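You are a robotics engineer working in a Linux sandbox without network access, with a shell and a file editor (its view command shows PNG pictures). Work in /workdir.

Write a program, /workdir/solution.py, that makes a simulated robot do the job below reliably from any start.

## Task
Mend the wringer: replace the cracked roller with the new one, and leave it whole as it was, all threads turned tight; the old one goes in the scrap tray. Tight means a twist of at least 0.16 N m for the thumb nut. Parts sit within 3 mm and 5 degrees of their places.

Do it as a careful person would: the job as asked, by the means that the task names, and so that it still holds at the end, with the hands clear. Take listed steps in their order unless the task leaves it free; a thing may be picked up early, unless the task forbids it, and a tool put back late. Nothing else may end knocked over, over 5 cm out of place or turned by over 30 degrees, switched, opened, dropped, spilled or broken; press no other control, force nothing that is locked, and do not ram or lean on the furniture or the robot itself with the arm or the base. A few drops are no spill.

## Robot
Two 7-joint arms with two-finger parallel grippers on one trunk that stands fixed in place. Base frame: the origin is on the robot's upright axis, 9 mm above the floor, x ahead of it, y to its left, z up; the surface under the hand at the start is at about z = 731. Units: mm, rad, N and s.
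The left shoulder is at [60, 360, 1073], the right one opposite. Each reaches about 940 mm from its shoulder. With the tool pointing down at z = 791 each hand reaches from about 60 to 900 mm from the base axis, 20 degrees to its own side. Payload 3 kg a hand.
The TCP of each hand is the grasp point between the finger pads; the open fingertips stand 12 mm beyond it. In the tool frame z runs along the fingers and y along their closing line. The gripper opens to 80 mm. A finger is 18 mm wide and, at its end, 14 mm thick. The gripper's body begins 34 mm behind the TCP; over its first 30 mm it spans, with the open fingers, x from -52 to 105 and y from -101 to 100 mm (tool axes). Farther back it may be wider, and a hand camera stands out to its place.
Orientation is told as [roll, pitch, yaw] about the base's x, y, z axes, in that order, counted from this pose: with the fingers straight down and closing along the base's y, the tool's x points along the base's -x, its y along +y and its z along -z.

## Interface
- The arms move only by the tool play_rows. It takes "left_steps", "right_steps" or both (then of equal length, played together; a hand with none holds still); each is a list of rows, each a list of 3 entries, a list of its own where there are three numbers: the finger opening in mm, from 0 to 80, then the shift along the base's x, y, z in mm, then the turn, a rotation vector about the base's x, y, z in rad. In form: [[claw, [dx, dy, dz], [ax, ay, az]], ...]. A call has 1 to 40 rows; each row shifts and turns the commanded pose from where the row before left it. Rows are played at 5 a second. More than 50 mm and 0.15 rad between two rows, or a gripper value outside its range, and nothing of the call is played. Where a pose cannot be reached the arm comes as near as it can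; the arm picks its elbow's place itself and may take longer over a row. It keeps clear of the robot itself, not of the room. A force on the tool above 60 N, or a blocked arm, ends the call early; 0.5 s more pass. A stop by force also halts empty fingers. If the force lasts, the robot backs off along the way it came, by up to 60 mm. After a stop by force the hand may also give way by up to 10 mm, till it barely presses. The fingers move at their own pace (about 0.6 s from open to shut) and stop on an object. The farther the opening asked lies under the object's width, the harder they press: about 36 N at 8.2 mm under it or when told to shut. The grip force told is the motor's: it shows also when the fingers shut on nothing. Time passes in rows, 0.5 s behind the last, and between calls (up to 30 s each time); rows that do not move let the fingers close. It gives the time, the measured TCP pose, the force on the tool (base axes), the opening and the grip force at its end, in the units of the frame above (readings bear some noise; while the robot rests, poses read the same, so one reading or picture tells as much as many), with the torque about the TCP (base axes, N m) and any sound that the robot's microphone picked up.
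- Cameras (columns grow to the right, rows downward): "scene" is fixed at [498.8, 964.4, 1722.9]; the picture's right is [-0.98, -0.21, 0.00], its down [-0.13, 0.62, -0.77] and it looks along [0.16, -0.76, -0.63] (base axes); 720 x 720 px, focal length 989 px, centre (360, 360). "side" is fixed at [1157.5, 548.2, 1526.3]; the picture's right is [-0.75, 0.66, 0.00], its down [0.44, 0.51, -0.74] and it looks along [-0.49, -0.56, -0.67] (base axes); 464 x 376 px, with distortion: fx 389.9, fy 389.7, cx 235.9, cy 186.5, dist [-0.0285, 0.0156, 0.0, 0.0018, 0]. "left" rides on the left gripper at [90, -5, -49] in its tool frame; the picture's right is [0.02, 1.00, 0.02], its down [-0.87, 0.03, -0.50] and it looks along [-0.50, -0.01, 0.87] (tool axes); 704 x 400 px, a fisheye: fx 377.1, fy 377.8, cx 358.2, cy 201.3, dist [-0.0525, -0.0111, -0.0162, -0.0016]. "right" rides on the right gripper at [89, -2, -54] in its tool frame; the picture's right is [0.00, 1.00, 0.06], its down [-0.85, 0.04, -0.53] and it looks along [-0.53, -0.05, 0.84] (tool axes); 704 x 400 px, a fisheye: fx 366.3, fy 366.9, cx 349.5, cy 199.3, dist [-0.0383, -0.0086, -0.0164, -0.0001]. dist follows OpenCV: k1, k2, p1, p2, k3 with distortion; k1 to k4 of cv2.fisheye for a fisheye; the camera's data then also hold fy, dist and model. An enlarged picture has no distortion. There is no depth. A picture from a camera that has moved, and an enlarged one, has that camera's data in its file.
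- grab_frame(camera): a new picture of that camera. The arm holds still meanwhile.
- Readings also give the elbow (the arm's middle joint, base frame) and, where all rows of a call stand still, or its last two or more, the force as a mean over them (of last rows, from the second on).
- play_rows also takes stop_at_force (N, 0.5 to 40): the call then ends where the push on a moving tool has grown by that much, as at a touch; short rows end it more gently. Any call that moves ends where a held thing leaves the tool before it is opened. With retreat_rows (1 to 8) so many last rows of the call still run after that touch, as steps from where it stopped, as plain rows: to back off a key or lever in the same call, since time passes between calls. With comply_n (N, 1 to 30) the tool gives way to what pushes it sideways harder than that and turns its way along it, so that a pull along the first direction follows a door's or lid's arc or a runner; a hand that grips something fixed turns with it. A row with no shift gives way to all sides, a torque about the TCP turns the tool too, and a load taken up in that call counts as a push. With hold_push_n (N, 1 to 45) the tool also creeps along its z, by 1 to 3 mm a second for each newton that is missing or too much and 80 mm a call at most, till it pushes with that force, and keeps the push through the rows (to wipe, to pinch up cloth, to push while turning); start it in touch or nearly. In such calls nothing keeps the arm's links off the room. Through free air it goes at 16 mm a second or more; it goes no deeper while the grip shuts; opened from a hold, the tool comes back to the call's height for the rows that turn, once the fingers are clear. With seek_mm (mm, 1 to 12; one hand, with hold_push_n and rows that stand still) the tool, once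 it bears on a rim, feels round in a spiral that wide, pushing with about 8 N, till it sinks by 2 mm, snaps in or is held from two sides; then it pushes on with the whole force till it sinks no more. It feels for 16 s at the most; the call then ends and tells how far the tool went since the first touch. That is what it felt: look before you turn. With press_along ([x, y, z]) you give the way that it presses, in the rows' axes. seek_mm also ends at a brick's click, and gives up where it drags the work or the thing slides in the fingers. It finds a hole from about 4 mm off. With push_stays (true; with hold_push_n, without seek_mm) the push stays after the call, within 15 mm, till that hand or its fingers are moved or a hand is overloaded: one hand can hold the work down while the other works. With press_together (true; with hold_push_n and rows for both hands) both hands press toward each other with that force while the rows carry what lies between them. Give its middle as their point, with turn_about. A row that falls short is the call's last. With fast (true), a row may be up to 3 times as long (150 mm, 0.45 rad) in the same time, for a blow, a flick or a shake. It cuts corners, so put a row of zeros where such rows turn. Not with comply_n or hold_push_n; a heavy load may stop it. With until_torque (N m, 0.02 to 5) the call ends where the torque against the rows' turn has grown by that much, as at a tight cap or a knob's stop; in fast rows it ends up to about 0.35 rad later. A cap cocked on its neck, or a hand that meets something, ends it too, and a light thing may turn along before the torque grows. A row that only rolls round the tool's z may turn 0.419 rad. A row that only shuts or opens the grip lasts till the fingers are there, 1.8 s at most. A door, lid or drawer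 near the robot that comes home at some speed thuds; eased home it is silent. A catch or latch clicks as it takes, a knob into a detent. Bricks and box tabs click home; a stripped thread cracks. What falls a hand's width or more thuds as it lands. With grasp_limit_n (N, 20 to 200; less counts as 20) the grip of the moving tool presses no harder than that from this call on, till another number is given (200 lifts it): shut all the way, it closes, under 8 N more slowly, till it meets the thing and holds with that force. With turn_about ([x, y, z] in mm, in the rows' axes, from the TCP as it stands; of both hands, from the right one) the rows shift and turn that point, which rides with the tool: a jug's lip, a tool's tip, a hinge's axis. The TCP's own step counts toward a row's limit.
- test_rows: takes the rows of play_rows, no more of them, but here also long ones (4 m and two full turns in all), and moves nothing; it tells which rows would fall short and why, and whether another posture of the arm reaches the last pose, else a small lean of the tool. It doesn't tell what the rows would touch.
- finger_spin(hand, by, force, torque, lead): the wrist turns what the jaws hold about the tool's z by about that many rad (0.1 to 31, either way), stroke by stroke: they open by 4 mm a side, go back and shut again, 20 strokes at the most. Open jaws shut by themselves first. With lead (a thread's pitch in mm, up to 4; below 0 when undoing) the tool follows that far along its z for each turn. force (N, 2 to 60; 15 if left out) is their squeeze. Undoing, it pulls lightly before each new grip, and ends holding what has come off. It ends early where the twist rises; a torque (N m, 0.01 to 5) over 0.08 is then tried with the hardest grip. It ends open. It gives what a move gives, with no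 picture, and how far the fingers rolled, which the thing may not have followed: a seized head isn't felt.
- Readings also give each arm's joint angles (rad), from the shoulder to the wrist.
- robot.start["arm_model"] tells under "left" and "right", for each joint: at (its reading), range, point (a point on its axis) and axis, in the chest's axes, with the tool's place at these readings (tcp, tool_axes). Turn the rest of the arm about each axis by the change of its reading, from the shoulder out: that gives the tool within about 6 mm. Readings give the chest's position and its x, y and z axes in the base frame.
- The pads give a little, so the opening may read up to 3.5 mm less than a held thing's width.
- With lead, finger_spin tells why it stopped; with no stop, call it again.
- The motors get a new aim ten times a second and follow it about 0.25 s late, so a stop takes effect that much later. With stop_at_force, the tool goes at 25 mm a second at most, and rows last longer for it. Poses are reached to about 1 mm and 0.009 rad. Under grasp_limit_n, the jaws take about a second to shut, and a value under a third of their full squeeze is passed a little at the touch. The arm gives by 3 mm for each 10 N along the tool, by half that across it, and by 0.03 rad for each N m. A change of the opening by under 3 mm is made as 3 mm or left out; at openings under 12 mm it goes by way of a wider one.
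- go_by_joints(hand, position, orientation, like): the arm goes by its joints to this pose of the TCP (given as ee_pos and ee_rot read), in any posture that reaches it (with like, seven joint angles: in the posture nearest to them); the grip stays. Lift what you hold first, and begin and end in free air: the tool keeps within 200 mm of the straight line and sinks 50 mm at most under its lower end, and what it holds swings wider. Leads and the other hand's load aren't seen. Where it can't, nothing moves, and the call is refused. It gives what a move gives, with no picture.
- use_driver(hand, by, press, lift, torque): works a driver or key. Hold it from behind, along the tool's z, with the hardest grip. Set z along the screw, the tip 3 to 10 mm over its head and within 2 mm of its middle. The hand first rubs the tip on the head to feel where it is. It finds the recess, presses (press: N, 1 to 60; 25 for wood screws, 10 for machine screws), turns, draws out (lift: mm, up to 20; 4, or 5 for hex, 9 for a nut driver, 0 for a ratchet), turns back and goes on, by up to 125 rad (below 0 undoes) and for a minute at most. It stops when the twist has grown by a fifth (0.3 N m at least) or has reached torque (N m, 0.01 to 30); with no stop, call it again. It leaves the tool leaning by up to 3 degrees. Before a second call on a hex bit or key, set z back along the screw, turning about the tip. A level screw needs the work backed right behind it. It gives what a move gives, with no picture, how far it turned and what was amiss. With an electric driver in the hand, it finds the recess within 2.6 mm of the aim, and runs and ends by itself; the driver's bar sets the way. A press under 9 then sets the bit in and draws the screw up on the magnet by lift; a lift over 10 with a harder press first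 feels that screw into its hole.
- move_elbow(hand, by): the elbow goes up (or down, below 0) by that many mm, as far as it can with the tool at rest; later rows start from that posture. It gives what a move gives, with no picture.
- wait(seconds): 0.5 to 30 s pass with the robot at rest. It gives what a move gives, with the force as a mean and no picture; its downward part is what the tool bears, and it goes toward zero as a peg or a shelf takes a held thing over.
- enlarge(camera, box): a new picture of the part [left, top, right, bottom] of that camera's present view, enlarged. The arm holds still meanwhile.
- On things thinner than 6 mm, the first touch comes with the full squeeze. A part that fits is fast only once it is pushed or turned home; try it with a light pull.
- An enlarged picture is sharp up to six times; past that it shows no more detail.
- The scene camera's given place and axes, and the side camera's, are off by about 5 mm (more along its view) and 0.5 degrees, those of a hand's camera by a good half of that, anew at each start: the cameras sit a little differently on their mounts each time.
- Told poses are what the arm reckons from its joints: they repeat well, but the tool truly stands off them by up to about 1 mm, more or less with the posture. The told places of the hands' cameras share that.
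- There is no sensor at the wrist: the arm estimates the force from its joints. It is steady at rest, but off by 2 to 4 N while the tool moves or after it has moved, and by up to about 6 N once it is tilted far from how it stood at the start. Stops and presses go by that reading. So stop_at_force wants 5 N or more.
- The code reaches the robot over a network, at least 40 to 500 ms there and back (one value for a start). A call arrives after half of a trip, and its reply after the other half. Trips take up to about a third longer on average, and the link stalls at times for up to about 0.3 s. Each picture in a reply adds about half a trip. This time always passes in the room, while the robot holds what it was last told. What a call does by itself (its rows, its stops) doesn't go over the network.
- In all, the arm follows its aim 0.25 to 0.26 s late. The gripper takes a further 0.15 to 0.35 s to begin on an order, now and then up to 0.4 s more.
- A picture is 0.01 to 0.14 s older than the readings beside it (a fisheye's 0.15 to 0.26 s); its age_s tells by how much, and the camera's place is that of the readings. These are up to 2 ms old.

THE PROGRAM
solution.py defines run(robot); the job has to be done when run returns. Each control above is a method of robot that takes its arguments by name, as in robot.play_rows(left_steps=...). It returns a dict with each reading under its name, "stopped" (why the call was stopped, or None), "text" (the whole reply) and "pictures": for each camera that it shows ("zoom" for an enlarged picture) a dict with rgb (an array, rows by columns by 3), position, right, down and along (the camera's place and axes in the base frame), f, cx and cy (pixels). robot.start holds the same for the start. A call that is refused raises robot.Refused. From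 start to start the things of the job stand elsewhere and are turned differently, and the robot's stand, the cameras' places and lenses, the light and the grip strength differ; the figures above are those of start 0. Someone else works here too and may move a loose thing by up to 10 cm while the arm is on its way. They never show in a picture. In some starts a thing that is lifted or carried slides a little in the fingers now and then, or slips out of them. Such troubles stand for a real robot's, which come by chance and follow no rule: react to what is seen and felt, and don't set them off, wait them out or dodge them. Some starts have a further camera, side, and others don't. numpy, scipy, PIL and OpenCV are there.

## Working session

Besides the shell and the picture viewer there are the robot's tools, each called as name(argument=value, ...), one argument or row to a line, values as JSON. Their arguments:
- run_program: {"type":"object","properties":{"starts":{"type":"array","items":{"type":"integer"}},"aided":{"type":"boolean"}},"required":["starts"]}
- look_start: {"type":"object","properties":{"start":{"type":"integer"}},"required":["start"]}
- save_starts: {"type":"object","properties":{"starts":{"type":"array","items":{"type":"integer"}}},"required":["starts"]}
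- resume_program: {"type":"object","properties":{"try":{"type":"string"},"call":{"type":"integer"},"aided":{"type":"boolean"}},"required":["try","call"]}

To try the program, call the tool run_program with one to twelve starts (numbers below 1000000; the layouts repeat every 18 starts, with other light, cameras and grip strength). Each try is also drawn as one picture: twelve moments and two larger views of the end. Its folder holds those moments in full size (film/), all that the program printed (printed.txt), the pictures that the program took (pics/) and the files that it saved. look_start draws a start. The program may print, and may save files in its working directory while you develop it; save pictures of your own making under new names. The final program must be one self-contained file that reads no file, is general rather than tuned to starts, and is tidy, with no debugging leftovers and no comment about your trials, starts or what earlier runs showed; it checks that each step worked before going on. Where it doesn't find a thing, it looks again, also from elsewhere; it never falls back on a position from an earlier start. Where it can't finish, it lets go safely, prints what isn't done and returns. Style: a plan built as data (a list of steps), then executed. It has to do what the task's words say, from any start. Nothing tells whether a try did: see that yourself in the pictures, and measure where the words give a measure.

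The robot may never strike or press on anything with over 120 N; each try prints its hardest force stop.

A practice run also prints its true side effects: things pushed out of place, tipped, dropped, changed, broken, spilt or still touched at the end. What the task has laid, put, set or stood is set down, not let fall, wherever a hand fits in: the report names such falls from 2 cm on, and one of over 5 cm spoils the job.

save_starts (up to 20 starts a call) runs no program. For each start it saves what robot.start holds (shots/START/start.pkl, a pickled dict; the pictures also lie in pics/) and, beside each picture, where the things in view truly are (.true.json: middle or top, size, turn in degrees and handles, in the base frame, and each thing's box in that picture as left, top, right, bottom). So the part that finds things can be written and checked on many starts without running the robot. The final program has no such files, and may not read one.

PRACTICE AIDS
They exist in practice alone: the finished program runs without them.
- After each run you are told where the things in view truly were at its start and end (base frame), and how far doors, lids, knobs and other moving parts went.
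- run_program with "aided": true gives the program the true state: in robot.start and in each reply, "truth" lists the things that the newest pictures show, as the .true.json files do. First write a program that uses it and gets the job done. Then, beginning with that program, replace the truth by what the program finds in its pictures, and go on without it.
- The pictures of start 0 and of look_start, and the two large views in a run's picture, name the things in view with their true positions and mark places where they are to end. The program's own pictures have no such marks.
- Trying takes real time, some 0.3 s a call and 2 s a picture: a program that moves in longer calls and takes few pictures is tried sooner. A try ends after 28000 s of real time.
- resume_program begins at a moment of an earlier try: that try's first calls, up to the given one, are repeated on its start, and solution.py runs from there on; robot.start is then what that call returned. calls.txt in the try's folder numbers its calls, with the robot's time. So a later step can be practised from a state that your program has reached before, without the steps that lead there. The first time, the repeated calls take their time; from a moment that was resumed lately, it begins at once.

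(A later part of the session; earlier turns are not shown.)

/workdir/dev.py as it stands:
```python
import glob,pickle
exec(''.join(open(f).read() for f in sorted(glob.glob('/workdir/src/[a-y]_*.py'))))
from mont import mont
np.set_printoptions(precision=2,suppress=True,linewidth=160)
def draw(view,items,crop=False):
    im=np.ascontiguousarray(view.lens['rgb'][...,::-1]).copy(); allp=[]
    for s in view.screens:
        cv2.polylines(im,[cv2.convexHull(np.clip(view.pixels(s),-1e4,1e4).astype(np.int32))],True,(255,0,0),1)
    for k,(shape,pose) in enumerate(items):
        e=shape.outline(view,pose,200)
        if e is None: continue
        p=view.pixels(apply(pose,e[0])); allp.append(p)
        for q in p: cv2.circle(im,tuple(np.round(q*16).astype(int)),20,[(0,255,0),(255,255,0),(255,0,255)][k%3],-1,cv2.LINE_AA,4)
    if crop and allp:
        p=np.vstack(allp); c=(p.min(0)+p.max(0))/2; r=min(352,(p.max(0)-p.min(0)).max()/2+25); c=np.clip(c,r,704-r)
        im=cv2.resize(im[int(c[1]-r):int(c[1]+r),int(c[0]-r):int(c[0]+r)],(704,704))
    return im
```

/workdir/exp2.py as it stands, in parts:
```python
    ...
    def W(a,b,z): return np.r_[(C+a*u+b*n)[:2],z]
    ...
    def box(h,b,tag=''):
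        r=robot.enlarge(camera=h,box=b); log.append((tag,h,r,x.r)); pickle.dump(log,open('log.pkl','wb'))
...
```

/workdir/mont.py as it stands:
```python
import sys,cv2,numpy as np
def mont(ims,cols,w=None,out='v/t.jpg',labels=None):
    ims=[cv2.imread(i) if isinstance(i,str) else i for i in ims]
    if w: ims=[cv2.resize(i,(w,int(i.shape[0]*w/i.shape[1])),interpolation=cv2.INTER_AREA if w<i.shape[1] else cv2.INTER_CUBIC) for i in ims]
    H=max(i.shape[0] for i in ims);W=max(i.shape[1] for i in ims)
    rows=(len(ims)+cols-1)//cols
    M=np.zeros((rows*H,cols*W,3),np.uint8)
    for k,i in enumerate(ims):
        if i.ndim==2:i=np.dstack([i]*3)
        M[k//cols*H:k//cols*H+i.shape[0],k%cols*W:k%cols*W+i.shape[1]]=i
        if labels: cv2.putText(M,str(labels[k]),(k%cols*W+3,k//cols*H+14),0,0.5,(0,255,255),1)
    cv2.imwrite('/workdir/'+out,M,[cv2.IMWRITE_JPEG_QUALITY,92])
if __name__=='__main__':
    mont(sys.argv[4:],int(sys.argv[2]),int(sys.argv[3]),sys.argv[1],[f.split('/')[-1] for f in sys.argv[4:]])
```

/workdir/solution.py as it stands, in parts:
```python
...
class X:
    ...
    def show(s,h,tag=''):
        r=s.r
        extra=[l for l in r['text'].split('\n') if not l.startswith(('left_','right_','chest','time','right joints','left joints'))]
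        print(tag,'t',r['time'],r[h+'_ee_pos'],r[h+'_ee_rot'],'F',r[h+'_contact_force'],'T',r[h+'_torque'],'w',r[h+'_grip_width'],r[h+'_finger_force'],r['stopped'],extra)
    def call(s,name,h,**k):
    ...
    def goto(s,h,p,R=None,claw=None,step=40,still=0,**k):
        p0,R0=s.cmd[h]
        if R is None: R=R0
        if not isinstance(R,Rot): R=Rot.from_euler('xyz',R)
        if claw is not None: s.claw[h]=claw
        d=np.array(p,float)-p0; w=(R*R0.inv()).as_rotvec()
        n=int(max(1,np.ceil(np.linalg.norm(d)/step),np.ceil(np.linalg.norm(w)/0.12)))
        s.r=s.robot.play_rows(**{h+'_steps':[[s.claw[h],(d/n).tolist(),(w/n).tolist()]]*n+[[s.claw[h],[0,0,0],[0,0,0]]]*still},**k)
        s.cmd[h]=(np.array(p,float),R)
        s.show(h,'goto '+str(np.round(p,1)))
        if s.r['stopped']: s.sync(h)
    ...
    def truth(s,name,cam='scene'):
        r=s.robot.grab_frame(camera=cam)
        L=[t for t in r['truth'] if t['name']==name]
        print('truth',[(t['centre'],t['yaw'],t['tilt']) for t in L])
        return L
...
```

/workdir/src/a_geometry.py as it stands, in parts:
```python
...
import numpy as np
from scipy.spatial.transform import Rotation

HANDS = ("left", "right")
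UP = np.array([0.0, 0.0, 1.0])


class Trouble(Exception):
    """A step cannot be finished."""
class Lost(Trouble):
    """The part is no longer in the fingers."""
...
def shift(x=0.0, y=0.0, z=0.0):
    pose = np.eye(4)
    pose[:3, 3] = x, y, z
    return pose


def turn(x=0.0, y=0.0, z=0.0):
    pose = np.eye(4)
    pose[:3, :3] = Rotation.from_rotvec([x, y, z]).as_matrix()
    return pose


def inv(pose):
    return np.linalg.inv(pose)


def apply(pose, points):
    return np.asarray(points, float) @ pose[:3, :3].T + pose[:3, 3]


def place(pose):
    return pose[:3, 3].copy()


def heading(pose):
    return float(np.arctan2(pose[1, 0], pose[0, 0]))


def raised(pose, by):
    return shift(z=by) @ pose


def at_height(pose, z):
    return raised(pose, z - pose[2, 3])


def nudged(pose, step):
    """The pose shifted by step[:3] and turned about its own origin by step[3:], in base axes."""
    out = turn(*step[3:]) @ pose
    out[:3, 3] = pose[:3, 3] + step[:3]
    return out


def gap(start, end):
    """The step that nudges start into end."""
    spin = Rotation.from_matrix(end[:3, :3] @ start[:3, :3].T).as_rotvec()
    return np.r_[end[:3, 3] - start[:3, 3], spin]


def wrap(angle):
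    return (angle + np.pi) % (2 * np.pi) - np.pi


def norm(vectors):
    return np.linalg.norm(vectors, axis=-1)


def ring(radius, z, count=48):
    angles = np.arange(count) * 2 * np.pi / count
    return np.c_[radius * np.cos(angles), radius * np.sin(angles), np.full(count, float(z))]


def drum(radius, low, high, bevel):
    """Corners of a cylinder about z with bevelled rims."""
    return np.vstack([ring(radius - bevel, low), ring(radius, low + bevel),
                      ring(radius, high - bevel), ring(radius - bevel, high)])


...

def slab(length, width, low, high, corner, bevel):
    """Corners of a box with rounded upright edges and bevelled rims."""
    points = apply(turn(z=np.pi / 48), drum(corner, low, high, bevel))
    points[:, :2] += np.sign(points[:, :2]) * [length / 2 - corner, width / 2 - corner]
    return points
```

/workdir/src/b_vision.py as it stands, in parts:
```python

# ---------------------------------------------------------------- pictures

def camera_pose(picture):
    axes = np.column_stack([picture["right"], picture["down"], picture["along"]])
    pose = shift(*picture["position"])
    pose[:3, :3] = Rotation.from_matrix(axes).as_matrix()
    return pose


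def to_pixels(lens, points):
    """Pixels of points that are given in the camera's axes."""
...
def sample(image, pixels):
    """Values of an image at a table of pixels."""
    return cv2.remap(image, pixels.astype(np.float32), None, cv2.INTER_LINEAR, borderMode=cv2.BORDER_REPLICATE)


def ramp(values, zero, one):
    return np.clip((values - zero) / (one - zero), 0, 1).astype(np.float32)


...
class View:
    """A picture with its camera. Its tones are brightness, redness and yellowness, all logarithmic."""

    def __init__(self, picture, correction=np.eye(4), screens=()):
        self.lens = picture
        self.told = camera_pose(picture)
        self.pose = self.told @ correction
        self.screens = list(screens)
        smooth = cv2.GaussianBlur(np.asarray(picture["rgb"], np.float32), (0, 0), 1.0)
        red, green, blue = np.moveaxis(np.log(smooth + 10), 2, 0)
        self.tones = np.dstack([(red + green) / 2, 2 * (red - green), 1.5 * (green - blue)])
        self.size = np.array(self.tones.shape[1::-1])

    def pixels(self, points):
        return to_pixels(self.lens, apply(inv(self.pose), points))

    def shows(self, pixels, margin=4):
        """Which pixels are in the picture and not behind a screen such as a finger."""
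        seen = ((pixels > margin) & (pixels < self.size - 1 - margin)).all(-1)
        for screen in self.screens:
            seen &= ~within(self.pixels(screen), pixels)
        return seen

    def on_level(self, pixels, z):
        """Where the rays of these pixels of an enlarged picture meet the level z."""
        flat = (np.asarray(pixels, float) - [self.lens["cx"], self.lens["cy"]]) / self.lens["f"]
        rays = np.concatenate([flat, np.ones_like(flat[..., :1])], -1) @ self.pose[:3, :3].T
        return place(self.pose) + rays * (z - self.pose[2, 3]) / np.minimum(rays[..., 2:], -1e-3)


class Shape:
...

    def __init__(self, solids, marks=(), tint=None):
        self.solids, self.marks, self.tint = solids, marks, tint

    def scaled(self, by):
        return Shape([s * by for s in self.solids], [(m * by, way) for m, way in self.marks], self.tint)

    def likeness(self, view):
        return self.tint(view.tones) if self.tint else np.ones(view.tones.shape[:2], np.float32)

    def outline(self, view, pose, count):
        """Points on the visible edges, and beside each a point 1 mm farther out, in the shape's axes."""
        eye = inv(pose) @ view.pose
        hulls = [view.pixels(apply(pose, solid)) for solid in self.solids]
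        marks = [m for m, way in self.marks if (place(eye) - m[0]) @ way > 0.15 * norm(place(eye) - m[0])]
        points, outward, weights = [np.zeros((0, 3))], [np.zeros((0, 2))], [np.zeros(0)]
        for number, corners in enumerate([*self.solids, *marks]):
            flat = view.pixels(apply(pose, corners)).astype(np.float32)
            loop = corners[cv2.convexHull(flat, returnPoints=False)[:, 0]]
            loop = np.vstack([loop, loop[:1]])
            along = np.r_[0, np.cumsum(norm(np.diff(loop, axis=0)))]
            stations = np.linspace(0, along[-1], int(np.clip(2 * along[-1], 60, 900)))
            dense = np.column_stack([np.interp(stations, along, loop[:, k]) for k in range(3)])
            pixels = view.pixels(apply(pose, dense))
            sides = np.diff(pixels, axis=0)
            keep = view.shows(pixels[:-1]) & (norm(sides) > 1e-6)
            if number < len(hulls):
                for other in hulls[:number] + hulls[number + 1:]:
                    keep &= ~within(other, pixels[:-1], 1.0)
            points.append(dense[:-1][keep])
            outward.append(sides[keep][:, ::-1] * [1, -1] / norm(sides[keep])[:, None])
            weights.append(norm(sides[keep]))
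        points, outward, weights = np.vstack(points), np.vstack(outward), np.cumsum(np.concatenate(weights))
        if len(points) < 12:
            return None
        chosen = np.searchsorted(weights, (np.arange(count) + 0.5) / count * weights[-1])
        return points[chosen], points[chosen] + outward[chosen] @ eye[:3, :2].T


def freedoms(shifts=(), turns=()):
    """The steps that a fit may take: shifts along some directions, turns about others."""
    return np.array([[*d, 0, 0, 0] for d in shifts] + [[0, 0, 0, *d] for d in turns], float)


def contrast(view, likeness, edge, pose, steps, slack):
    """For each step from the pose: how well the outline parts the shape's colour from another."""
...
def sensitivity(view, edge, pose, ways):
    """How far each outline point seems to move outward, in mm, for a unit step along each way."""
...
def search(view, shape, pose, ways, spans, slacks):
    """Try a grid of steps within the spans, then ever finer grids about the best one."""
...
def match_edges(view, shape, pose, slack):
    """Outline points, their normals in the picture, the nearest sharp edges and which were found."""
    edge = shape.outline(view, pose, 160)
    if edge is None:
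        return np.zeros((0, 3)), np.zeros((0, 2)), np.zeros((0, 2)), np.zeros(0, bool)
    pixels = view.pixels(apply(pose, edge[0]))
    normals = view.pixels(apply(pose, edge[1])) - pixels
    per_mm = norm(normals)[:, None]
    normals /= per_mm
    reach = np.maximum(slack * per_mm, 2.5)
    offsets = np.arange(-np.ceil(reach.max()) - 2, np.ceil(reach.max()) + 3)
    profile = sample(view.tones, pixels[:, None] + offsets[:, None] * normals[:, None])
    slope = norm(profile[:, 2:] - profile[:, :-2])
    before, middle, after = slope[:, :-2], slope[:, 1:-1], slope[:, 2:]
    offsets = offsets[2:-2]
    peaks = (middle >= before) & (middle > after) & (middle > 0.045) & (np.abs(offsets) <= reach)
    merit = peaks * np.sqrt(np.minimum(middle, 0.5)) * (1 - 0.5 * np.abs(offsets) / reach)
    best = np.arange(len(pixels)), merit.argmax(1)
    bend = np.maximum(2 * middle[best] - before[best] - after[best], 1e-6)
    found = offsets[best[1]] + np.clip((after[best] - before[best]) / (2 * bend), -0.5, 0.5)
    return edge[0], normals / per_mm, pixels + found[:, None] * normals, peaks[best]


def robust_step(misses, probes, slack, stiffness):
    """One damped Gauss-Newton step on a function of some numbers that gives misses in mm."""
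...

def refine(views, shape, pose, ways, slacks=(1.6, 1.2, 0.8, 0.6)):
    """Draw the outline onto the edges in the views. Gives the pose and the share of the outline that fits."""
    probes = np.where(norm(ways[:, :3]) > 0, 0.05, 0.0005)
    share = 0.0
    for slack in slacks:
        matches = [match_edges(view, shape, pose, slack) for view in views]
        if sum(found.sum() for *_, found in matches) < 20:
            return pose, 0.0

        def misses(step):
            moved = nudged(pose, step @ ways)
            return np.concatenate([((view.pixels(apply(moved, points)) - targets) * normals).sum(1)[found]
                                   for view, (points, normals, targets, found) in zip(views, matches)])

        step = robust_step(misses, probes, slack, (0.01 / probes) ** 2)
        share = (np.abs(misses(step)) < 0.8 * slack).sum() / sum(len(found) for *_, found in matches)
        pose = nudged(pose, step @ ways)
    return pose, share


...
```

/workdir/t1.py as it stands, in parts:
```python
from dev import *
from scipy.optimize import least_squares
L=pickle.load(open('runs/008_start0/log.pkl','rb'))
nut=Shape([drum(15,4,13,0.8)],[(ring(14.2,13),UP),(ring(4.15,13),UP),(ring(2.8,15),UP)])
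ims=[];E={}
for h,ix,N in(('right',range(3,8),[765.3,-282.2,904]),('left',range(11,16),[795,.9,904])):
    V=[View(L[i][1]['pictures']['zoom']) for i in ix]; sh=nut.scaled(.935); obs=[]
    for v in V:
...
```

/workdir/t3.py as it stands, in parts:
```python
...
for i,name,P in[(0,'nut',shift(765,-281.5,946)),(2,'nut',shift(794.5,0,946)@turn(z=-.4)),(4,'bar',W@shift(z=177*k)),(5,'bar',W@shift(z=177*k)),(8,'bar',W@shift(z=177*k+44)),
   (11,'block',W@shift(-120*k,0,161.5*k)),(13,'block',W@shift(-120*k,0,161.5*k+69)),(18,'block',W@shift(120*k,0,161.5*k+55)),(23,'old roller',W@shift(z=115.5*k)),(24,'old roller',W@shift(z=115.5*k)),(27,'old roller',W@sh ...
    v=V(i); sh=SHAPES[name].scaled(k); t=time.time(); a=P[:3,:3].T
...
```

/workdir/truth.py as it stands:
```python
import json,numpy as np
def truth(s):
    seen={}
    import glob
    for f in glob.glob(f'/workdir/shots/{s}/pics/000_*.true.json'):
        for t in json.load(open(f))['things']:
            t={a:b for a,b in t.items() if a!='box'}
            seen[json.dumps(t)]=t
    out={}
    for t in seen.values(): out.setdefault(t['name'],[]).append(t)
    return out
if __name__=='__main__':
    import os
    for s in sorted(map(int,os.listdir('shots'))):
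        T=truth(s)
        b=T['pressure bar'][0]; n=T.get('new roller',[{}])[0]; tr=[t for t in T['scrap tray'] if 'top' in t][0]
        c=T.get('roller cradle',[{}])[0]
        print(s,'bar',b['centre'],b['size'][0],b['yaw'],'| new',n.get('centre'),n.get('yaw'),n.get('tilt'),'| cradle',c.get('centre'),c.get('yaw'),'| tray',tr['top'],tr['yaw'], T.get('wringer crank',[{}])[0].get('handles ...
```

```bash
cd /workdir
cat > t5.py <<'E'
from dev import *
from truth import truth
from collections import defaultdict
D=defaultdict(list)
for s in range(36):
    S=pickle.load(open(f'shots/{s}/start.pkl','rb')); T=truth(s)
    b=T['pressure bar'][0]; k=b['size'][0]/340; W=shift(*b['centre'])@shift(z=-177*k)@turn(z=np.radians(b['yaw']+180))
    tr=[t for t in T['scrap tray'] if 'top' in t][0]
    pts={'bar':apply(W,[0,0,184*k]),'green':apply(W,[80,40*k,9]),'old':apply(W,[40,12,131*k]),'lower':apply(W,[40,18,82*k]),'nutR':apply(W,[-152*k,9,198*k]),'nutL':apply(W,[152*k,9,198*k]),'new':np.add(T['new roller'][0]['centre'],[0,0,10]),'tray':np.array(tr['top']),'blockR':apply(W,[-120*k,14*k,158*k]),'floor':apply(W,[0,290,0])}
    for h in HANDS:
        v=View(S['pictures'][h]); g=apply(W,box(np.arange(-600,600,20),np.arange(-50,200,20),[0])); px=v.pixels(g); neutral=np.median(sample(v.tones,px[None])[0][v.shows(px)],0)
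        D['table'].append(neutral); D['median'].append(np.median(v.tones.reshape(-1,3),0)-neutral)
        for n,p in pts.items():
            if (n in('nutR','tray','blockR') and h=='left') or (n in('nutL','new') and h=='right'): continue
            q=v.pixels(p[None])
            if v.shows(q)[0]: D[n].append(sample(v.tones,q[None])[0,0]-neutral)
for n,d in D.items(): print(n.ljust(7),*np.percentile(d,[0,10,50,90,100],axis=0).T)
L=pickle.load(open('runs/009_start0/log.pkl','rb'))
for i in (1,3,4,9,16,19,23,28,32): print(L[i][:2],np.median(View(L[i][2]['pictures']['zoom']).tones.reshape(-1,3),0))
print(D['table'][:2])
E
python t5.py
```

```text
table   [4.59 4.73 4.92 5.07 5.19] [-0.08 -0.05  0.07  0.21  0.5 ] [0.01 0.08 0.18 0.26 0.35]
median  [-0.34 -0.17 -0.05  0.02  0.07] [-0.01  0.    0.01  0.03  0.13] [-0.02 -0.    0.01  0.03  0.11]
bar     [-1.15 -0.51 -0.35 -0.24  0.17] [-0.03  0.69  0.93  1.09  1.23] [-0.09  0.1   0.38  0.65  1.1 ]
green   [-0.81 -0.71 -0.54 -0.43 -0.33] [-0.65 -0.55 -0.5  -0.42 -0.35] [0.01 0.08 0.13 0.21 0.26]
old     [-0.49 -0.4  -0.27 -0.18 -0.15] [0.28 0.3  0.4  0.48 0.61] [0.19 0.23 0.33 0.48 0.59]
lower   [-0.06  0.02  0.18  0.36  0.41] [0.01 0.04 0.11 0.15 0.22] [0.05 0.1  0.16 0.26 0.35]
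nutL    [-1.04 -0.37 -0.15 -0.03  0.14] [-0.05  0.12  0.48  0.61  0.68] [-0.15  0.15  0.93  1.65  2.08]
new     [0.31 0.38 0.49 0.62 0.64] [-0.25 -0.1  -0.01  0.02  0.06] [-0.09 -0.08 -0.01  0.02  0.06]
floor   [-0.94 -0.73 -0.26 -0.1   0.04] [0.04 0.1  0.14 0.21 0.26] [0.02 0.06 0.14 0.24 0.31]
nutR    [-0.81 -0.31 -0.18  0.06  0.14] [0.15 0.31 0.48 0.62 0.7 ] [-0.02  0.58  1.16  1.77  2.05]
tray    [-0.5  -0.43 -0.31 -0.18 -0.03] [0.88 1.05 1.19 1.47 1.7 ] [-0.3  -0.18  0.01  0.33  0.46]
blockR  [-0.86 -0.69 -0.22  0.04  0.06] [-0.31 -0.02  0.41  0.54  0.64] [0.01 0.17 0.36 0.49 0.59]
('put', 'right') [4.81 0.33 0.22]
('put', 'left') [5.07 0.3  0.18]
('bar', 'right') [5.03 0.32 0.22]
('put', 'right') [4.87 0.33 0.21]
('put', 'right') [4.8  0.31 0.22]
('put', 'right') [4.92 0.32 0.23]
('old', 'right') [4.96 0.31 0.23]
('put', 'right') [4.67 0.41 0.21]
('new', 'left') [5.1  0.3  0.19]
[array([5.06, 0.12, 0.24], dtype=float32), array([4.99, 0.05, 0.33], dtype=float32)]
```

```bash
cd /workdir && python - <<'E'
import re
a=open('src/a_geometry.py').read()
a=a.replace('''from scipy.spatial.transform import Rotation

HANDS = ("left", "right")
UP = np.array([0.0, 0.0, 1.0])
''','''from scipy.optimize import least_squares
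from scipy.spatial.transform import Rotation

HANDS = ("left", "right")
X, Y, UP = np.eye(3)
''')
a=a.replace('''def inv(pose):''','''def from_angles(values):
    """The pose for x, y, z, roll, pitch and yaw."""
    return shift(*values[:3]) @ turn(z=values[5]) @ turn(y=values[4]) @ turn(x=values[3])


def inv(pose):''')
a=a.replace('''def slab(length''','''def cloud(low, high, pitch=12.0):
    """Points that fill the box between two corners."""
    return box(*[np.linspace(a, b, int((b - a) / pitch) + 2) for a, b in zip(low, high)])


def slab(length''')
open('src/a_geometry.py','w').write(a)

b=open('src/b_vision.py').read()
b=b.replace('''    """A picture with its camera. Its tones are brightness, redness and yellowness, all logarithmic."""

    def __init__(self, picture, correction=np.eye(4), screens=()):''','''    """A picture with its camera. Its tones are log brightness, redness and yellowness, against the bench's."""

    def __init__(self, picture, correction=np.eye(4), screens=(), cast=None):''')
b=b.replace('''        self.tones = np.dstack([(red + green) / 2, 2 * (red - green), 1.5 * (green - blue)])
        self.size = np.array(self.tones.shape[1::-1])
''','''        tones = np.dstack([(red + green) / 2, 2 * (red - green), 1.5 * (green - blue)])
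        usual = np.median(tones[::4, ::4], axis=(0, 1))
        self.cast = usual[1:] if cast is None else cast
        self.tones = tones - np.float32([usual[0], *self.cast])
        self.size = np.array(tones.shape[1::-1])
''')
b=re.sub(r'    def on_level\(self.*?\n\n\nclass Shape','''    def from_above(self, measure, z):
        """A measure of the tones at each cell of the floor plan, on the level z; NaN where it is not seen."""
        pixels = self.pixels(FLOOR_PLAN + z * UP)
        return np.where(self.shows(pixels), sample(measure(self.tones), pixels), np.nan)


def footprint_match(plan, length, width, yaw):
    """At each cell: how well an oblong there is filled, and its surroundings are not."""
    cells = np.arange(-(length // CELL // 2) - 6, length // CELL // 2 + 7) * CELL
    local = apply(turn(z=-yaw), np.stack(np.meshgrid(cells, cells, [0], indexing="ij"), -1)[:, :, 0])
    outside = (np.abs(local[..., :2]) - [length / 2, width / 2]).max(-1)
    core, rim = outside < 0, (outside > 4) & (outside < 20)
    return cv2.filter2D(plan, -1, core / core.sum() - 0.7 * rim / rim.sum(), borderType=cv2.BORDER_CONSTANT)


def likely_places(views, layers, count=1):
    """Scores and level poses of the best places for a stack of oblongs (tint, level, length, width)."""
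    plans = []
    for tint, z, *_ in layers:
        maps = np.array([view.from_above(tint, z) for view in views])
        plans.append((np.nansum(maps, 0) / np.maximum(np.isfinite(maps).sum(0), 1)).astype(np.float32))
    yaws = np.arange(0, np.pi, 20 / layers[0][2])
    scores = np.array([np.mean([footprint_match(plan, *layer[2:], yaw) for plan, layer in zip(plans, layers)], 0)
                       for yaw in yaws])
    best, places = scores.max(0), []
    for _ in range(count):
        cell = np.unravel_index(best.argmax(), best.shape)
        places.append((best[cell], shift(*FLOOR_PLAN[cell]) @ turn(z=yaws[scores[:, cell[0], cell[1]].argmax()])))
        best[norm(FLOOR_PLAN - FLOOR_PLAN[cell]) < 20 + layers[0][2] / 4] = -1
    return places


class Shape''',b,flags=re.S)
b=b.replace('''# ---------------------------------------------------------------- pictures
''','''# ---------------------------------------------------------------- pictures

CELL = 5.0
FLOOR_PLAN = np.moveaxis(np.mgrid[0:1250:CELL, -1100:1100:CELL, 0:1][..., 0], 0, 2)

''')
b=b.replace('''    def __init__(self, solids, marks=(), tint=None):
        self.solids, self.marks, self.tint = solids, marks, tint
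''','''    def __init__(self, solids, marks, tint):
        self.solids, self.marks, self.tint = solids, marks, tint
        self.low, self.high = np.vstack(solids).min(0), np.vstack(solids).max(0)
''')
b=b.replace('''        return self.tint(view.tones) if self.tint else np.ones(view.tones.shape[:2], np.float32)
''','''        return 0.2 + 0.8 * self.tint(view.tones)

    def bulk(self, pose, margin=0.0):
        return apply(pose, cloud(self.low - margin, self.high + margin))
''')
i=b.index('def refine(')
b=b[:i]+'''def refine(view, shape, pose, ways, slacks):
    """Draw the outline onto the edges. Gives the pose and the share of edges that bear out its least sure way."""
    probes = np.where(norm(ways[:, :3]) > 0, 0.05, 0.0005)
    for slack in slacks:
        matches = match_edges(view, shape, pose, slack)
        if matches is None:
            return pose, 0.0
        edge, misses, found = matches
        slopes = sensitivity(view, edge, pose, ways)
        step = np.zeros(len(ways))
        for _ in range(5):
            weighted = slopes.T * found / (1 + ((misses - slopes @ step) / (0.3 * slack)) ** 2)
            step = np.linalg.solve(weighted @ slopes + np.diag((0.01 / probes) ** 2), weighted @ misses)
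        pose = nudged(pose, step @ ways)
    agree = found & (np.abs(misses - slopes @ step) < 0.8 * slack)
    return pose, (agree @ slopes ** 2 / (slopes ** 2 + 1e-12).sum(0)).min()


def fit(view, shape, pose, ways, spans):
    """The pose of the shape near the given one, and how sure that is, from 0 to 1."""
    fine = max(0.3, 1.6 * norm(place(pose) - place(view.pose)) / view.lens["f"])
    pose = search(view, shape, pose, ways, spans, np.geomspace(3.0, fine, 5))
    pose, share = refine(view, shape, pose, ways, fine * np.array([2.5, 2.0, 1.6]))
    edge = shape.outline(view, pose, 120)
    if edge is None:
        return pose, 0.0
    return pose, float(share * np.sqrt(contrast(view, shape.likeness(view), edge, pose, np.zeros((1, 6)), 2 * fine)[0]))


'''
b=re.sub(r'def robust_step.*?\n\n\n','',b,flags=re.S)
b=b.replace('''    """Outline points, their normals in the picture, the nearest sharp edges and which were found."""''','''    """Outline points, how many mm outside each the nearest sharp edge lies, and where there is one."""''')
b=b.replace('''        return np.zeros((0, 3)), np.zeros((0, 2)), np.zeros((0, 2)), np.zeros(0, bool)''','''        return None''')
b=b.replace('''    return edge[0], normals / per_mm, pixels + found[:, None] * normals, peaks[best]''','''    return edge, found / per_mm[:, 0], peaks[best]''')
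open('src/b_vision.py','w').write(b)
E
cat > src/c_parts.py <<'E'
# ---------------------------------------------------------------- the wringer's design
# Sizes at scale 1. The wringer's axes: x along the rollers, y toward the robot, z up from the bench.

STUD_X, STUD_TOP = 152.0, 200.0
BLOCK_X = 120.0
ROLLER_Z, BLOCK_Z, BAR_Z, NUT_Z = 115.5, 161.5, 177.0, 193.5
NUT_TOP = 4.5
THREAD_PITCH, THREAD_TURNS = 1.25, 6.5
BASE_LENGTH, BASE_WIDTH, BASE_HEIGHT = 364.0, 108.0, 9.0
TRAY_LENGTH, TRAY_WIDTH, TRAY_HEIGHT, TRAY_WALL = 310.0, 100.0, 30.0, 4.0
ROUGH_SCALE, ROUGH_BENCH = 0.96, 738.0


def is_brass(tones):
    return np.maximum(ramp(tones[..., 2], 0.2, 0.7), 0.5 * ramp(tones[..., 0], 0.3, 0.6))


def is_dark_wood(tones):
    return ramp(tones[..., 1], 0.3, 0.65)


def is_light_wood(tones):
    return ramp(tones[..., 1] + tones[..., 2], 0.15, 0.45)


def is_white(tones):
    return ramp(tones[..., 0], 0.0, 0.3) * ramp(norm(tones[..., 1:]), 0.5, 0.25)


def is_red(tones):
    return ramp(tones[..., 1], 0.45, 0.8) * ramp(tones[..., 1] - tones[..., 2], 0.2, 0.5)


def is_green(tones):
    return ramp(tones[..., 1], -0.15, -0.35) * ramp(tones[..., 0], 0.0, -0.3)


def is_bench(tones):
    tones = cv2.medianBlur(tones, 5)
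    return ramp(norm(tones[..., 1:]), 0.2, 0.1) * ramp(np.abs(tones[..., 0] + 0.1), 0.5, 0.4)


def nut_shape():
    """Its origin is the middle of the knurled head; a boss hangs below."""
    marks = [(ring(14.05, 4.5), UP), (ring(4.2, 4.5), UP), (ring(14.05, -4.5), -UP), (ring(4.2, -8.5), -UP)]
    return Shape([drum(14.9, -4.5, 4.5, 0.8), drum(8, -8.5, -4.5, 0.3)], marks, is_brass)


def block_shape():
    """Its origin is the middle of the head; two cheeks and the web between them hang below."""
    cheeks = [box([9 * s, 14 * s], [-13.8, 13.8], [-36, -8]) for s in (-1, 1)]
    faces = [(box([14 * s], [-13.6, 13.6], [-35.8, -8.3]), s * X) for s in (-1, 1)]
    grooves = [(box([-9, 9], [14 * s], [-36, -8]), s * Y) for s in (-1, 1)]
    solids = [slab(28, 28, -8, 8, 1.6, 0.8), *cheeks, box([-8, 8], [-5.7, 5.7], [-40, -8])]
    return Shape(solids, faces + grooves, is_light_wood)


def bar_shape():
    holes = [(ring(5.0, 7.5 * s) + x * X, s * UP) for x in (-STUD_X, STUD_X) for s in (-1, 1)]
    return Shape([slab(340, 32, -7.5, 7.5, 8, 0.5)], holes, is_dark_wood)


def roller_shape(tint):
    drums = drum(20, -100, 100, 1.0), drum(9, -110.5, 110.5, 0.6), drum(6, -133, 133, 0.6)
    return Shape([apply(turn(y=np.pi / 2), d) for d in drums], [], tint)


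def tray_shape():
    return Shape([slab(TRAY_LENGTH, TRAY_WIDTH, 0, TRAY_HEIGHT, 8, 1.0)], [], is_red)


def spot_wringer(views):
    """How well a green base under a wooden bar shows in the views, and its rough pose."""
    sizes = ROUGH_SCALE * np.array([[BASE_HEIGHT, BASE_LENGTH, BASE_WIDTH], [BAR_Z, 340, 40]]) + ROUGH_BENCH * X
    (score, pose), = likely_places(views, [(is_green, *sizes[0]), (is_dark_wood, *sizes[1])])
    faces_away = pose[:3, 1] @ place(pose) > 0
    return score, raised(pose, ROUGH_BENCH) @ turn(z=np.pi * faces_away)


E
cat > t6.py <<'E'
from dev import *
from truth import truth
import time
for s in list(range(36))+[49,67]:
    S=pickle.load(open(f'shots/{s}/start.pkl','rb')); T=truth(s)
    b=T['pressure bar'][0]; k=b['size'][0]/340; W=shift(*b['centre'])@shift(z=-177*k)@turn(z=np.radians(b['yaw']+180)); o=[]
    for cams in (S['pictures'],HANDS):
        t=time.time(); q,P=spot_wringer([View(S['pictures'][c]) for c in cams]); g=gap(np.eye(4),inv(W)@P)
        o.append('%.2f %4.0f %4.0f %4.1f'%(q,g[0],g[1],np.degrees(g[5])))
    print(s,*o,'%.1fs'%(time.time()-t),[round(n['foot_top_z'][1]-W[2,3]-198*k,1) for n in T['thumb nut']],sep=' | ')
E
python t6.py
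```

```text
0 | 0.57    5    6 -2.0 | 0.71    4   16  1.3 | 0.6s | [np.float64(-0.6), np.float64(-0.6)]
1 | 0.60    2   -9 -1.5 | 0.64    2   -4 -1.5 | 0.7s | [np.float64(0.2), np.float64(0.2)]
2 | 0.67   -0   15 -0.5 | 0.71   -0   10 -0.5 | 0.6s | [np.float64(0.5), np.float64(0.5)]
3 | 0.57   -2   10  1.8 | 0.72   -2    5  1.8 | 0.6s | [np.float64(0.3), np.float64(0.3)]
4 | 0.69    3   -6 -0.5 | 0.66   -2   -6 -0.5 | 0.7s | [np.float64(0.4), np.float64(0.4)]
5 | 0.69    4    5 -1.5 | 0.70   -1    5  1.8 | 0.6s | [np.float64(-0.6), np.float64(-0.6)]
6 | 0.74    3    4  0.3 | 0.73    3    4  0.3 | 0.6s | [np.float64(-0.5), np.float64(-0.5)]
7 | 0.58    2    5  1.1 | 0.72    2    5  1.1 | 0.6s | [np.float64(0.2), np.float64(0.2)]
8 | 0.69    2    0  1.3 | 0.67    2    0  1.3 | 0.6s | [np.float64(0.4), np.float64(0.4)]
9 | 0.57   -7   15  2.3 | 0.68   -6   10  2.3 | 0.6s | [np.float64(0.4), np.float64(0.4)]
10 | 0.58    4    6  1.4 | 0.69   -1    6  1.4 | 0.6s | [np.float64(0.2), np.float64(0.2)]
11 | 0.72   -1    8 -0.7 | 0.71   -1    8 -0.7 | 0.6s | [np.float64(0.3), np.float64(0.3)]
12 | 0.67   -7   -0 -0.9 | 0.76   -2   -1  2.4 | 0.5s | [np.float64(0.1), np.float64(0.1)]
13 | 0.63   -6   -2  0.2 | 0.76    2   -1  0.2 | 0.5s | [np.float64(0.6), np.float64(0.6)]
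14 | 0.65   -2   -7 -0.2 | 0.67    3   -2 -0.2 | 0.6s | [np.float64(0.4), np.float64(0.4)]
15 | 0.71    0   -5 -0.7 | 0.66   -5   -5 -0.7 | 0.6s | [np.float64(0.0), np.float64(0.0)]
16 | 0.72   -4    1 -0.9 | 0.74    6    0 -0.9 | 0.7s | [np.float64(-0.5), np.float64(-0.5)]
17 | 0.61    2    5  0.1 | 0.67    3   10  0.1 | 0.6s | [np.float64(0.2), np.float64(0.2)]
18 | 0.65    0    5  1.3 | 0.75    0    5  1.3 | 0.6s | [np.float64(-0.6), np.float64(-0.6)]
19 | 0.58    7   -4 -1.5 | 0.66    2   -9 -1.5 | 0.6s | [np.float64(0.2), np.float64(0.2)]
20 | 0.51    6   10 -0.5 | 0.65    1   10 -0.5 | 0.6s | [np.float64(0.5), np.float64(0.5)]
21 | 0.68   -2    5 -1.5 | 0.72   -2    5 -1.5 | 0.6s | [np.float64(0.3), np.float64(0.3)]
22 | 0.56   -2   -6 -0.5 | 0.67   -2  -11 -0.5 | 0.6s | [np.float64(0.4), np.float64(0.4)]
23 | 0.67    4    5  1.8 | 0.78   -1    5  1.8 | 0.6s | [np.float64(-0.6), np.float64(-0.6)]
24 | 0.71    2    9  0.3 | 0.69    2    9  0.3 | 0.6s | [np.float64(-0.5), np.float64(-0.5)]
25 | 0.67    7    4  1.1 | 0.73    7    4  1.1 | 0.6s | [np.float64(0.2), np.float64(0.2)]
26 | 0.67    2    0 -2.0 | 0.72    1    5  1.3 | 0.6s | [np.float64(0.4), np.float64(0.4)]
27 | 0.69    4    7 -1.0 | 0.72    4    7 -1.0 | 0.6s | [np.float64(0.4), np.float64(0.4)]
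28 | 0.67   -1    6 -1.9 | 0.76   -1    6 -1.9 | 0.6s | [np.float64(0.2), np.float64(0.2)]
29 | 0.62   -1    8 -0.7 | 0.69   -1   13 -0.7 | 0.6s | [np.float64(0.3), np.float64(0.3)]
30 | 0.54   -3   -6 -0.9 | 0.74    3   -1  2.4 | 0.6s | [np.float64(0.1), np.float64(0.1)]
31 | 0.71    5    2  0.2 | 0.74    5    2  0.2 | 0.6s | [np.float64(0.6), np.float64(0.6)]
32 | 0.62   -3   -7 -0.2 | 0.68    2   -2 -0.2 | 0.6s | [np.float64(0.4), np.float64(0.4)]
33 | 0.66    5    0 -0.7 | 0.74    5   -5 -0.7 | 0.6s | [np.float64(0.0), np.float64(0.0)]
34 | 0.57    1   -4 -0.9 | 0.71   -4   -4 -0.9 | 0.6s | [np.float64(-0.5), np.float64(-0.5)]
35 | 0.72   -3    5  0.1 | 0.78   -3    0  0.1 | 0.6s | [np.float64(0.2), np.float64(0.2)]
49 | 0.72    2   -1  0.2 | 0.76   -6   -2  0.2 | 0.6s | [np.float64(0.6), np.float64(0.6)]
67 | 0.62   -2    2  0.2 | 0.75    1    6  0.2 | 0.6s | [np.float64(0.6), np.float64(0.6)]
```

```bash
cd /workdir && cat > src/d_arm.py <<'E'
# ---------------------------------------------------------------- the arms
# A hand's axes: the fingers point along -z and close along y; the camera sits on the side of -x.

FINGERTIP = 12.3
REACH = 695.0
WRIST_RANGE = 2.6


def clashes(hand, opening, points, margin):
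    """How many of the points the hand would meet in this pose."""
    local = apply(inv(hand), points)
    jaw = opening / 2 + 14
    blocks = [([-40, -101, 34], [52, 101, 120]), ([-107, -45, 34], [-40, 45, 120]),
              ([-92, -92, 120], [92, 92, 300]), ([-9, -jaw, -8], [9, jaw, 34])]
    return sum(((local > np.subtract(low, margin)) & (local < np.add(high, margin))).all(1).sum()
               for low, high in blocks)


class Arm:
    def __init__(self, robot, name):
        self.robot, self.name = robot, name
        self.side = 1 if name == "left" else -1
        self.shoulder = np.add(robot.start["chest position"], [60, 360 * self.side, 0])
        self.home = shift(*self.shoulder) @ shift(340, 110 * self.side, 10)
        self.note(robot.start)
        self.aim = self.pose
        self.opening = 80.0
        self.load_width = None
        self.steady = True
        self.lens = robot.start["pictures"][name]
        self.mount = inv(self.pose) @ camera_pose(self.lens)
        self.correction = np.eye(4)
        self.cast = None

    def note(self, reply):
        self.pose = from_angles([*reply[f"{self.name}_ee_pos"], *reply[f"{self.name}_ee_rot"]])
        self.width = reply[f"{self.name}_grip_width"]
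        self.twist = reply[f"{self.name}_torque"][2]

    def stretch(self, pose):
        """How far the wrist is from the shoulder in this pose."""
        wrist = apply(pose, 207 * UP) - self.shoulder
        along = wrist @ pose[:3, 2]
        return np.hypot(norm(wrist - along * pose[:3, 2]) - 88, along)

    def bearing(self, point):
        return np.arctan2(point[1] - self.shoulder[1], point[0] - self.shoulder[0])

    def middle_yaw(self, point):
        """The hand's yaw at this point when the last joint is in the middle of its range."""
        return self.bearing(point) - self.side * np.pi / 4

    def strain(self, pose):
        """0 for an easy pose, about 1 at the end of the arm's range, and more beyond it."""
        wound = abs(wrap(heading(pose) - self.middle_yaw(place(pose))))
        return max(0, self.stretch(pose) - REACH) / 15 + max(0, wound - WRIST_RANGE) / 0.1

    def drawn_in(self, pose):
        """The pose, moved toward the shoulder as far as it is out of reach."""
        back = max(0, self.stretch(pose) - REACH - 5)
        return shift(*apply(turn(z=self.bearing(place(pose))), -back * X)) @ pose

    def angles(self, pose):
        roll, pitch, yaw = Rotation.from_matrix(pose[:3, :3]).as_euler("xyz")
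        middle = self.middle_yaw(place(pose))
        return np.r_[place(pose), roll, pitch, middle + wrap(yaw - middle)]

    def path(self, targets, pace):
        poses, last = [], self.angles(self.aim)
        for end in map(self.angles, targets):
            count = int(max(norm(end[:3] - last[:3]) / pace, np.abs(end[3:] - last[3:]).sum() / 0.145)) + 1
            poses += [from_angles(values) for values in np.linspace(last, end, count + 1)[1:]]
            last = end
        return poses

    def play(self, poses, **options):
        """Play one row for each pose. Tells whether all of them were played."""
        for first in range(0, len(poses), 40):
            rows = []
            for pose in poses[first:first + 40]:
                step, self.aim = gap(self.aim, pose), pose
                rows.append([float(self.opening), step[:3].tolist(), step[3:].tolist()])
            reply = self.robot.play_rows(**{f"{self.name}_steps": rows}, **options)
            self.note(reply)
            self.steady = False
            if reply["stopped"]:
                self.aim = self.pose
                self.pause()
            self.check_load()
            if reply["stopped"]:
                return False
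        return True

    def check_load(self):
        if self.load_width and self.width < self.load_width - 5:
            self.load_width = None
            raise Lost("it slipped out of the fingers")

    def pause(self):
        if not self.steady:
            self.note(self.robot.wait(seconds=0.5))
            self.steady = True

    def move(self, *targets, pace=45.0):
        """Go through free air, and see to it that the hand arrives."""
        for _ in range(3):
            if not self.play(self.path(targets, pace)):
                raise Trouble(f"the {self.name} hand was stopped on its way")
            if self.in_step():
                return
            targets = targets[-1:]
        if norm(place(self.pose) - place(targets[-1])) > 4:
            raise Trouble(f"the {self.name} hand cannot reach {place(targets[-1]).round()}")

    def in_step(self):
        """Whether the free hand stands where it was sent. If not, go on from where it stands."""
        miss = gap(self.aim, self.pose)
        if norm(miss[:3]) < 1.6 and norm(miss[3:]) < 0.016:
            return True
        self.pause()
        self.aim = self.pose
        return False

    def travel(self, target, level):
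        """Go up to the level, across, and down to the target."""
        above = [self.drawn_in(at_height(pose, max(level, pose[2, 3]))) for pose in (self.aim, target)]
        self.move(*above, target)

    def feel(self, *targets, force=8.0, pace=5.0):
        """Move till something is touched. Tells whether something was."""
        return not self.play(self.path(targets, pace), stop_at_force=force)

    def lower(self, target, start, force=7.0):
        """Come down from start mm over the target till it bears, making up for the arm's sideways lag."""
        self.move(raised(target, start + 2), pace=12)
        lag = gap(self.pose, self.aim) * [1, 1, 0, 1, 1, 1]
        target = nudged(target, lag)
        stops = [raised(target, z) for z in (start, min(start, 4), 2, 0.5, -1, -3, -5, -8)]
        return self.feel(*stops, force=force, pace=4)

    def jaws(self, opening, **options):
        self.opening = opening
        self.load_width = None
        self.play([self.aim] * 2, **options)
        self.steady = True

    def fingers(self):
        inner = self.width / 2
        return [apply(self.pose, np.vstack([box([-10, 10], [s * (inner - 0.5), s * (inner + 15)], [-13.3, 8]),
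                                            box([-12, 12], [s * (inner + 8), s * (inner + 30)], [30, 45])]))
                for s in (-1, 1)]

    def glance(self):
        """The hand camera's whole picture."""
        self.pause()
        return View(self.robot.grab_frame(camera=self.name)["pictures"][self.name], self.correction, self.fingers())

    def look(self, points):
        """A square of the hand camera's picture around the points, enlarged."""
        self.pause()
        size = np.array(self.lens["rgb"].shape[1::-1])
        pixels = np.clip(to_pixels(self.lens, apply(inv(self.pose @ self.mount @ self.correction), points)), 0, size)
        side = int(np.clip(np.ptp(pixels, axis=0).max(), 100, size.min()))
        left, top = np.clip((pixels.min(0) + pixels.max(0) - side) / 2, 0, size - side).astype(int).tolist()
        reply = self.robot.enlarge(camera=self.name, box=[left, top, left + side, top + side])
        return View(reply["pictures"]["zoom"], self.correction, self.fingers(), self.cast)


E
cat > src/e_things.py <<'E'
# ---------------------------------------------------------------- the things

LEVEL = freedoms([X, Y], [UP])


class Part:
    """A thing with a shape, its present pose and, if it belongs in the wringer, its seat and the hand that serves it."""

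    round = False       # about its z
    end = 0.0           # how far from the middle its end is, if that is beyond the view of the hand that holds it
    entry = 0.0         # how far over its seat it first meets the wringer
    play = 1.3          # the step by which a fit that was blocked is tried again

    def __init__(self, name, shape, scale, seat=None):
        self.name, self.shape, self.scale = name, shape.scaled(scale), scale
        self.seat = self.pose = seat
        self.seated = seat is not None
        self.width = self.shape.high[1] - self.shape.low[1]
        self.foot = -self.shape.low[2]
        self.arm = self.grasp = None

    def symmetries(self):
        """Turns that leave the part as it is, each with a cost."""
        return [(0.0, np.eye(4)), (0.0, turn(z=np.pi))]


class Nut(Part):
    round = True
    entry = 15.0

    def symmetries(self):
        return [(0.0, turn(z=yaw)) for yaw in np.arange(16) * np.pi / 8]

    def grasps(self):
        """Poses of the hand on the part, each with a cost; leaning the hand gains reach."""
        return [(2 * lean, shift(z=NUT_TOP * self.scale + 2.5 + 5 * lean) @ turn(y=-lean)) for lean in (0, 0.35)]


class Block(Part):
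    entry = 28.0

    def grasps(self):
        return [(lean, shift(z=8 * self.scale + up) @ turn(y=-lean)) for lean, up in ((0, 1), (0.15, 3.5), (0.35, 2))]


class Bar(Part):
    end = 170.0
    entry = 31.0
    play = 2.2

    def grasps(self):
        return [(lean + along / 150, shift(-along, 0, 7.5 * self.scale + 0.5) @ turn(y=-lean))
                for lean in (0, 0.08, 0.15) for along in (0, 20, 40)]


class Roller(Part):
    end = 100.0
    entry = 43.0
    play = 2.0

    def symmetries(self):
        return [(abs(roll), turn(z=yaw) @ turn(x=roll)) for yaw in (0, np.pi) for roll in np.linspace(-0.65, 0.65, 11)]

    def grasps(self):
        return [(0.0, shift(z=3) @ turn(y=0.08))]


class Wringer:
    def __init__(self, pose, scale):
        self.pose, self.scale = pose, scale
        self.bench = pose[2, 3]
        self.top = self.bench + STUD_TOP * scale
        self.studs = self.points([ring(4, STUD_TOP, 8) + s * STUD_X * X for s in (-1, 1)])
        self.bulk = self.points([cloud([-182, -54, 9], [182, 54, 9]), cloud([-165, -42, 10], [165, 42, 70]),
                                 cloud([-170, -20, 70], [170, 20, 200]), cloud([-260, -65, 15], [-165, 65, 140])])

    def points(self, groups):
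        return apply(self.pose, np.vstack(groups) * self.scale)

    def at(self, x, z):
        return self.pose @ shift(x * self.scale, 0, z * self.scale)

    def parts(self):
        k = self.scale
        parts = [Bar("bar", bar_shape(), k, self.at(0, BAR_Z)), Part("tray", tray_shape(), k),
                 Roller("old roller", roller_shape(is_light_wood), k, self.at(0, ROLLER_Z)),
                 Roller("new roller", roller_shape(is_white), k, self.at(0, ROLLER_Z))]
        for hand, s in zip(HANDS, (1, -1)):
            parts += [Nut(f"{hand} nut", nut_shape(), k, self.at(s * STUD_X, NUT_Z)),
                      Block(f"{hand} block", block_shape(), k, self.at(s * BLOCK_X, BLOCK_Z))]
        return {part.name: part for part in parts}


def gauge(sights, touches, rough):
    """The wringer and the errors of the hand cameras, from sights of its two nuts and a touch on each.

    A sight is (nut, hand, the camera's told pose, the nut's place in the camera's axes at the rough scale);
    a touch is (nut, the height of its top). Nuts and hands are counted left, right.
    """
    def unpack(values):
        nuts = values[:6].reshape(2, 3)
        return nuts, norm(nuts[0] - nuts[1]) / (2 * STUD_X), [nudged(np.eye(4), e) for e in values[6:].reshape(2, 6)]

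    def misses(values):
        nuts, scale, errors = unpack(values)
        out = [values[6:] / np.tile([2.5, 2.5, 4, 0.004, 0.004, 0.004], 2)]
        for nut, hand, told, seen in sights:
            expected, ray = apply(inv(told @ errors[hand]), nuts[nut]), seen / norm(seen)
            out += [np.cross(expected, ray) / 0.3, [(expected @ ray - norm(seen) * scale / rough.scale) / 1.0]]
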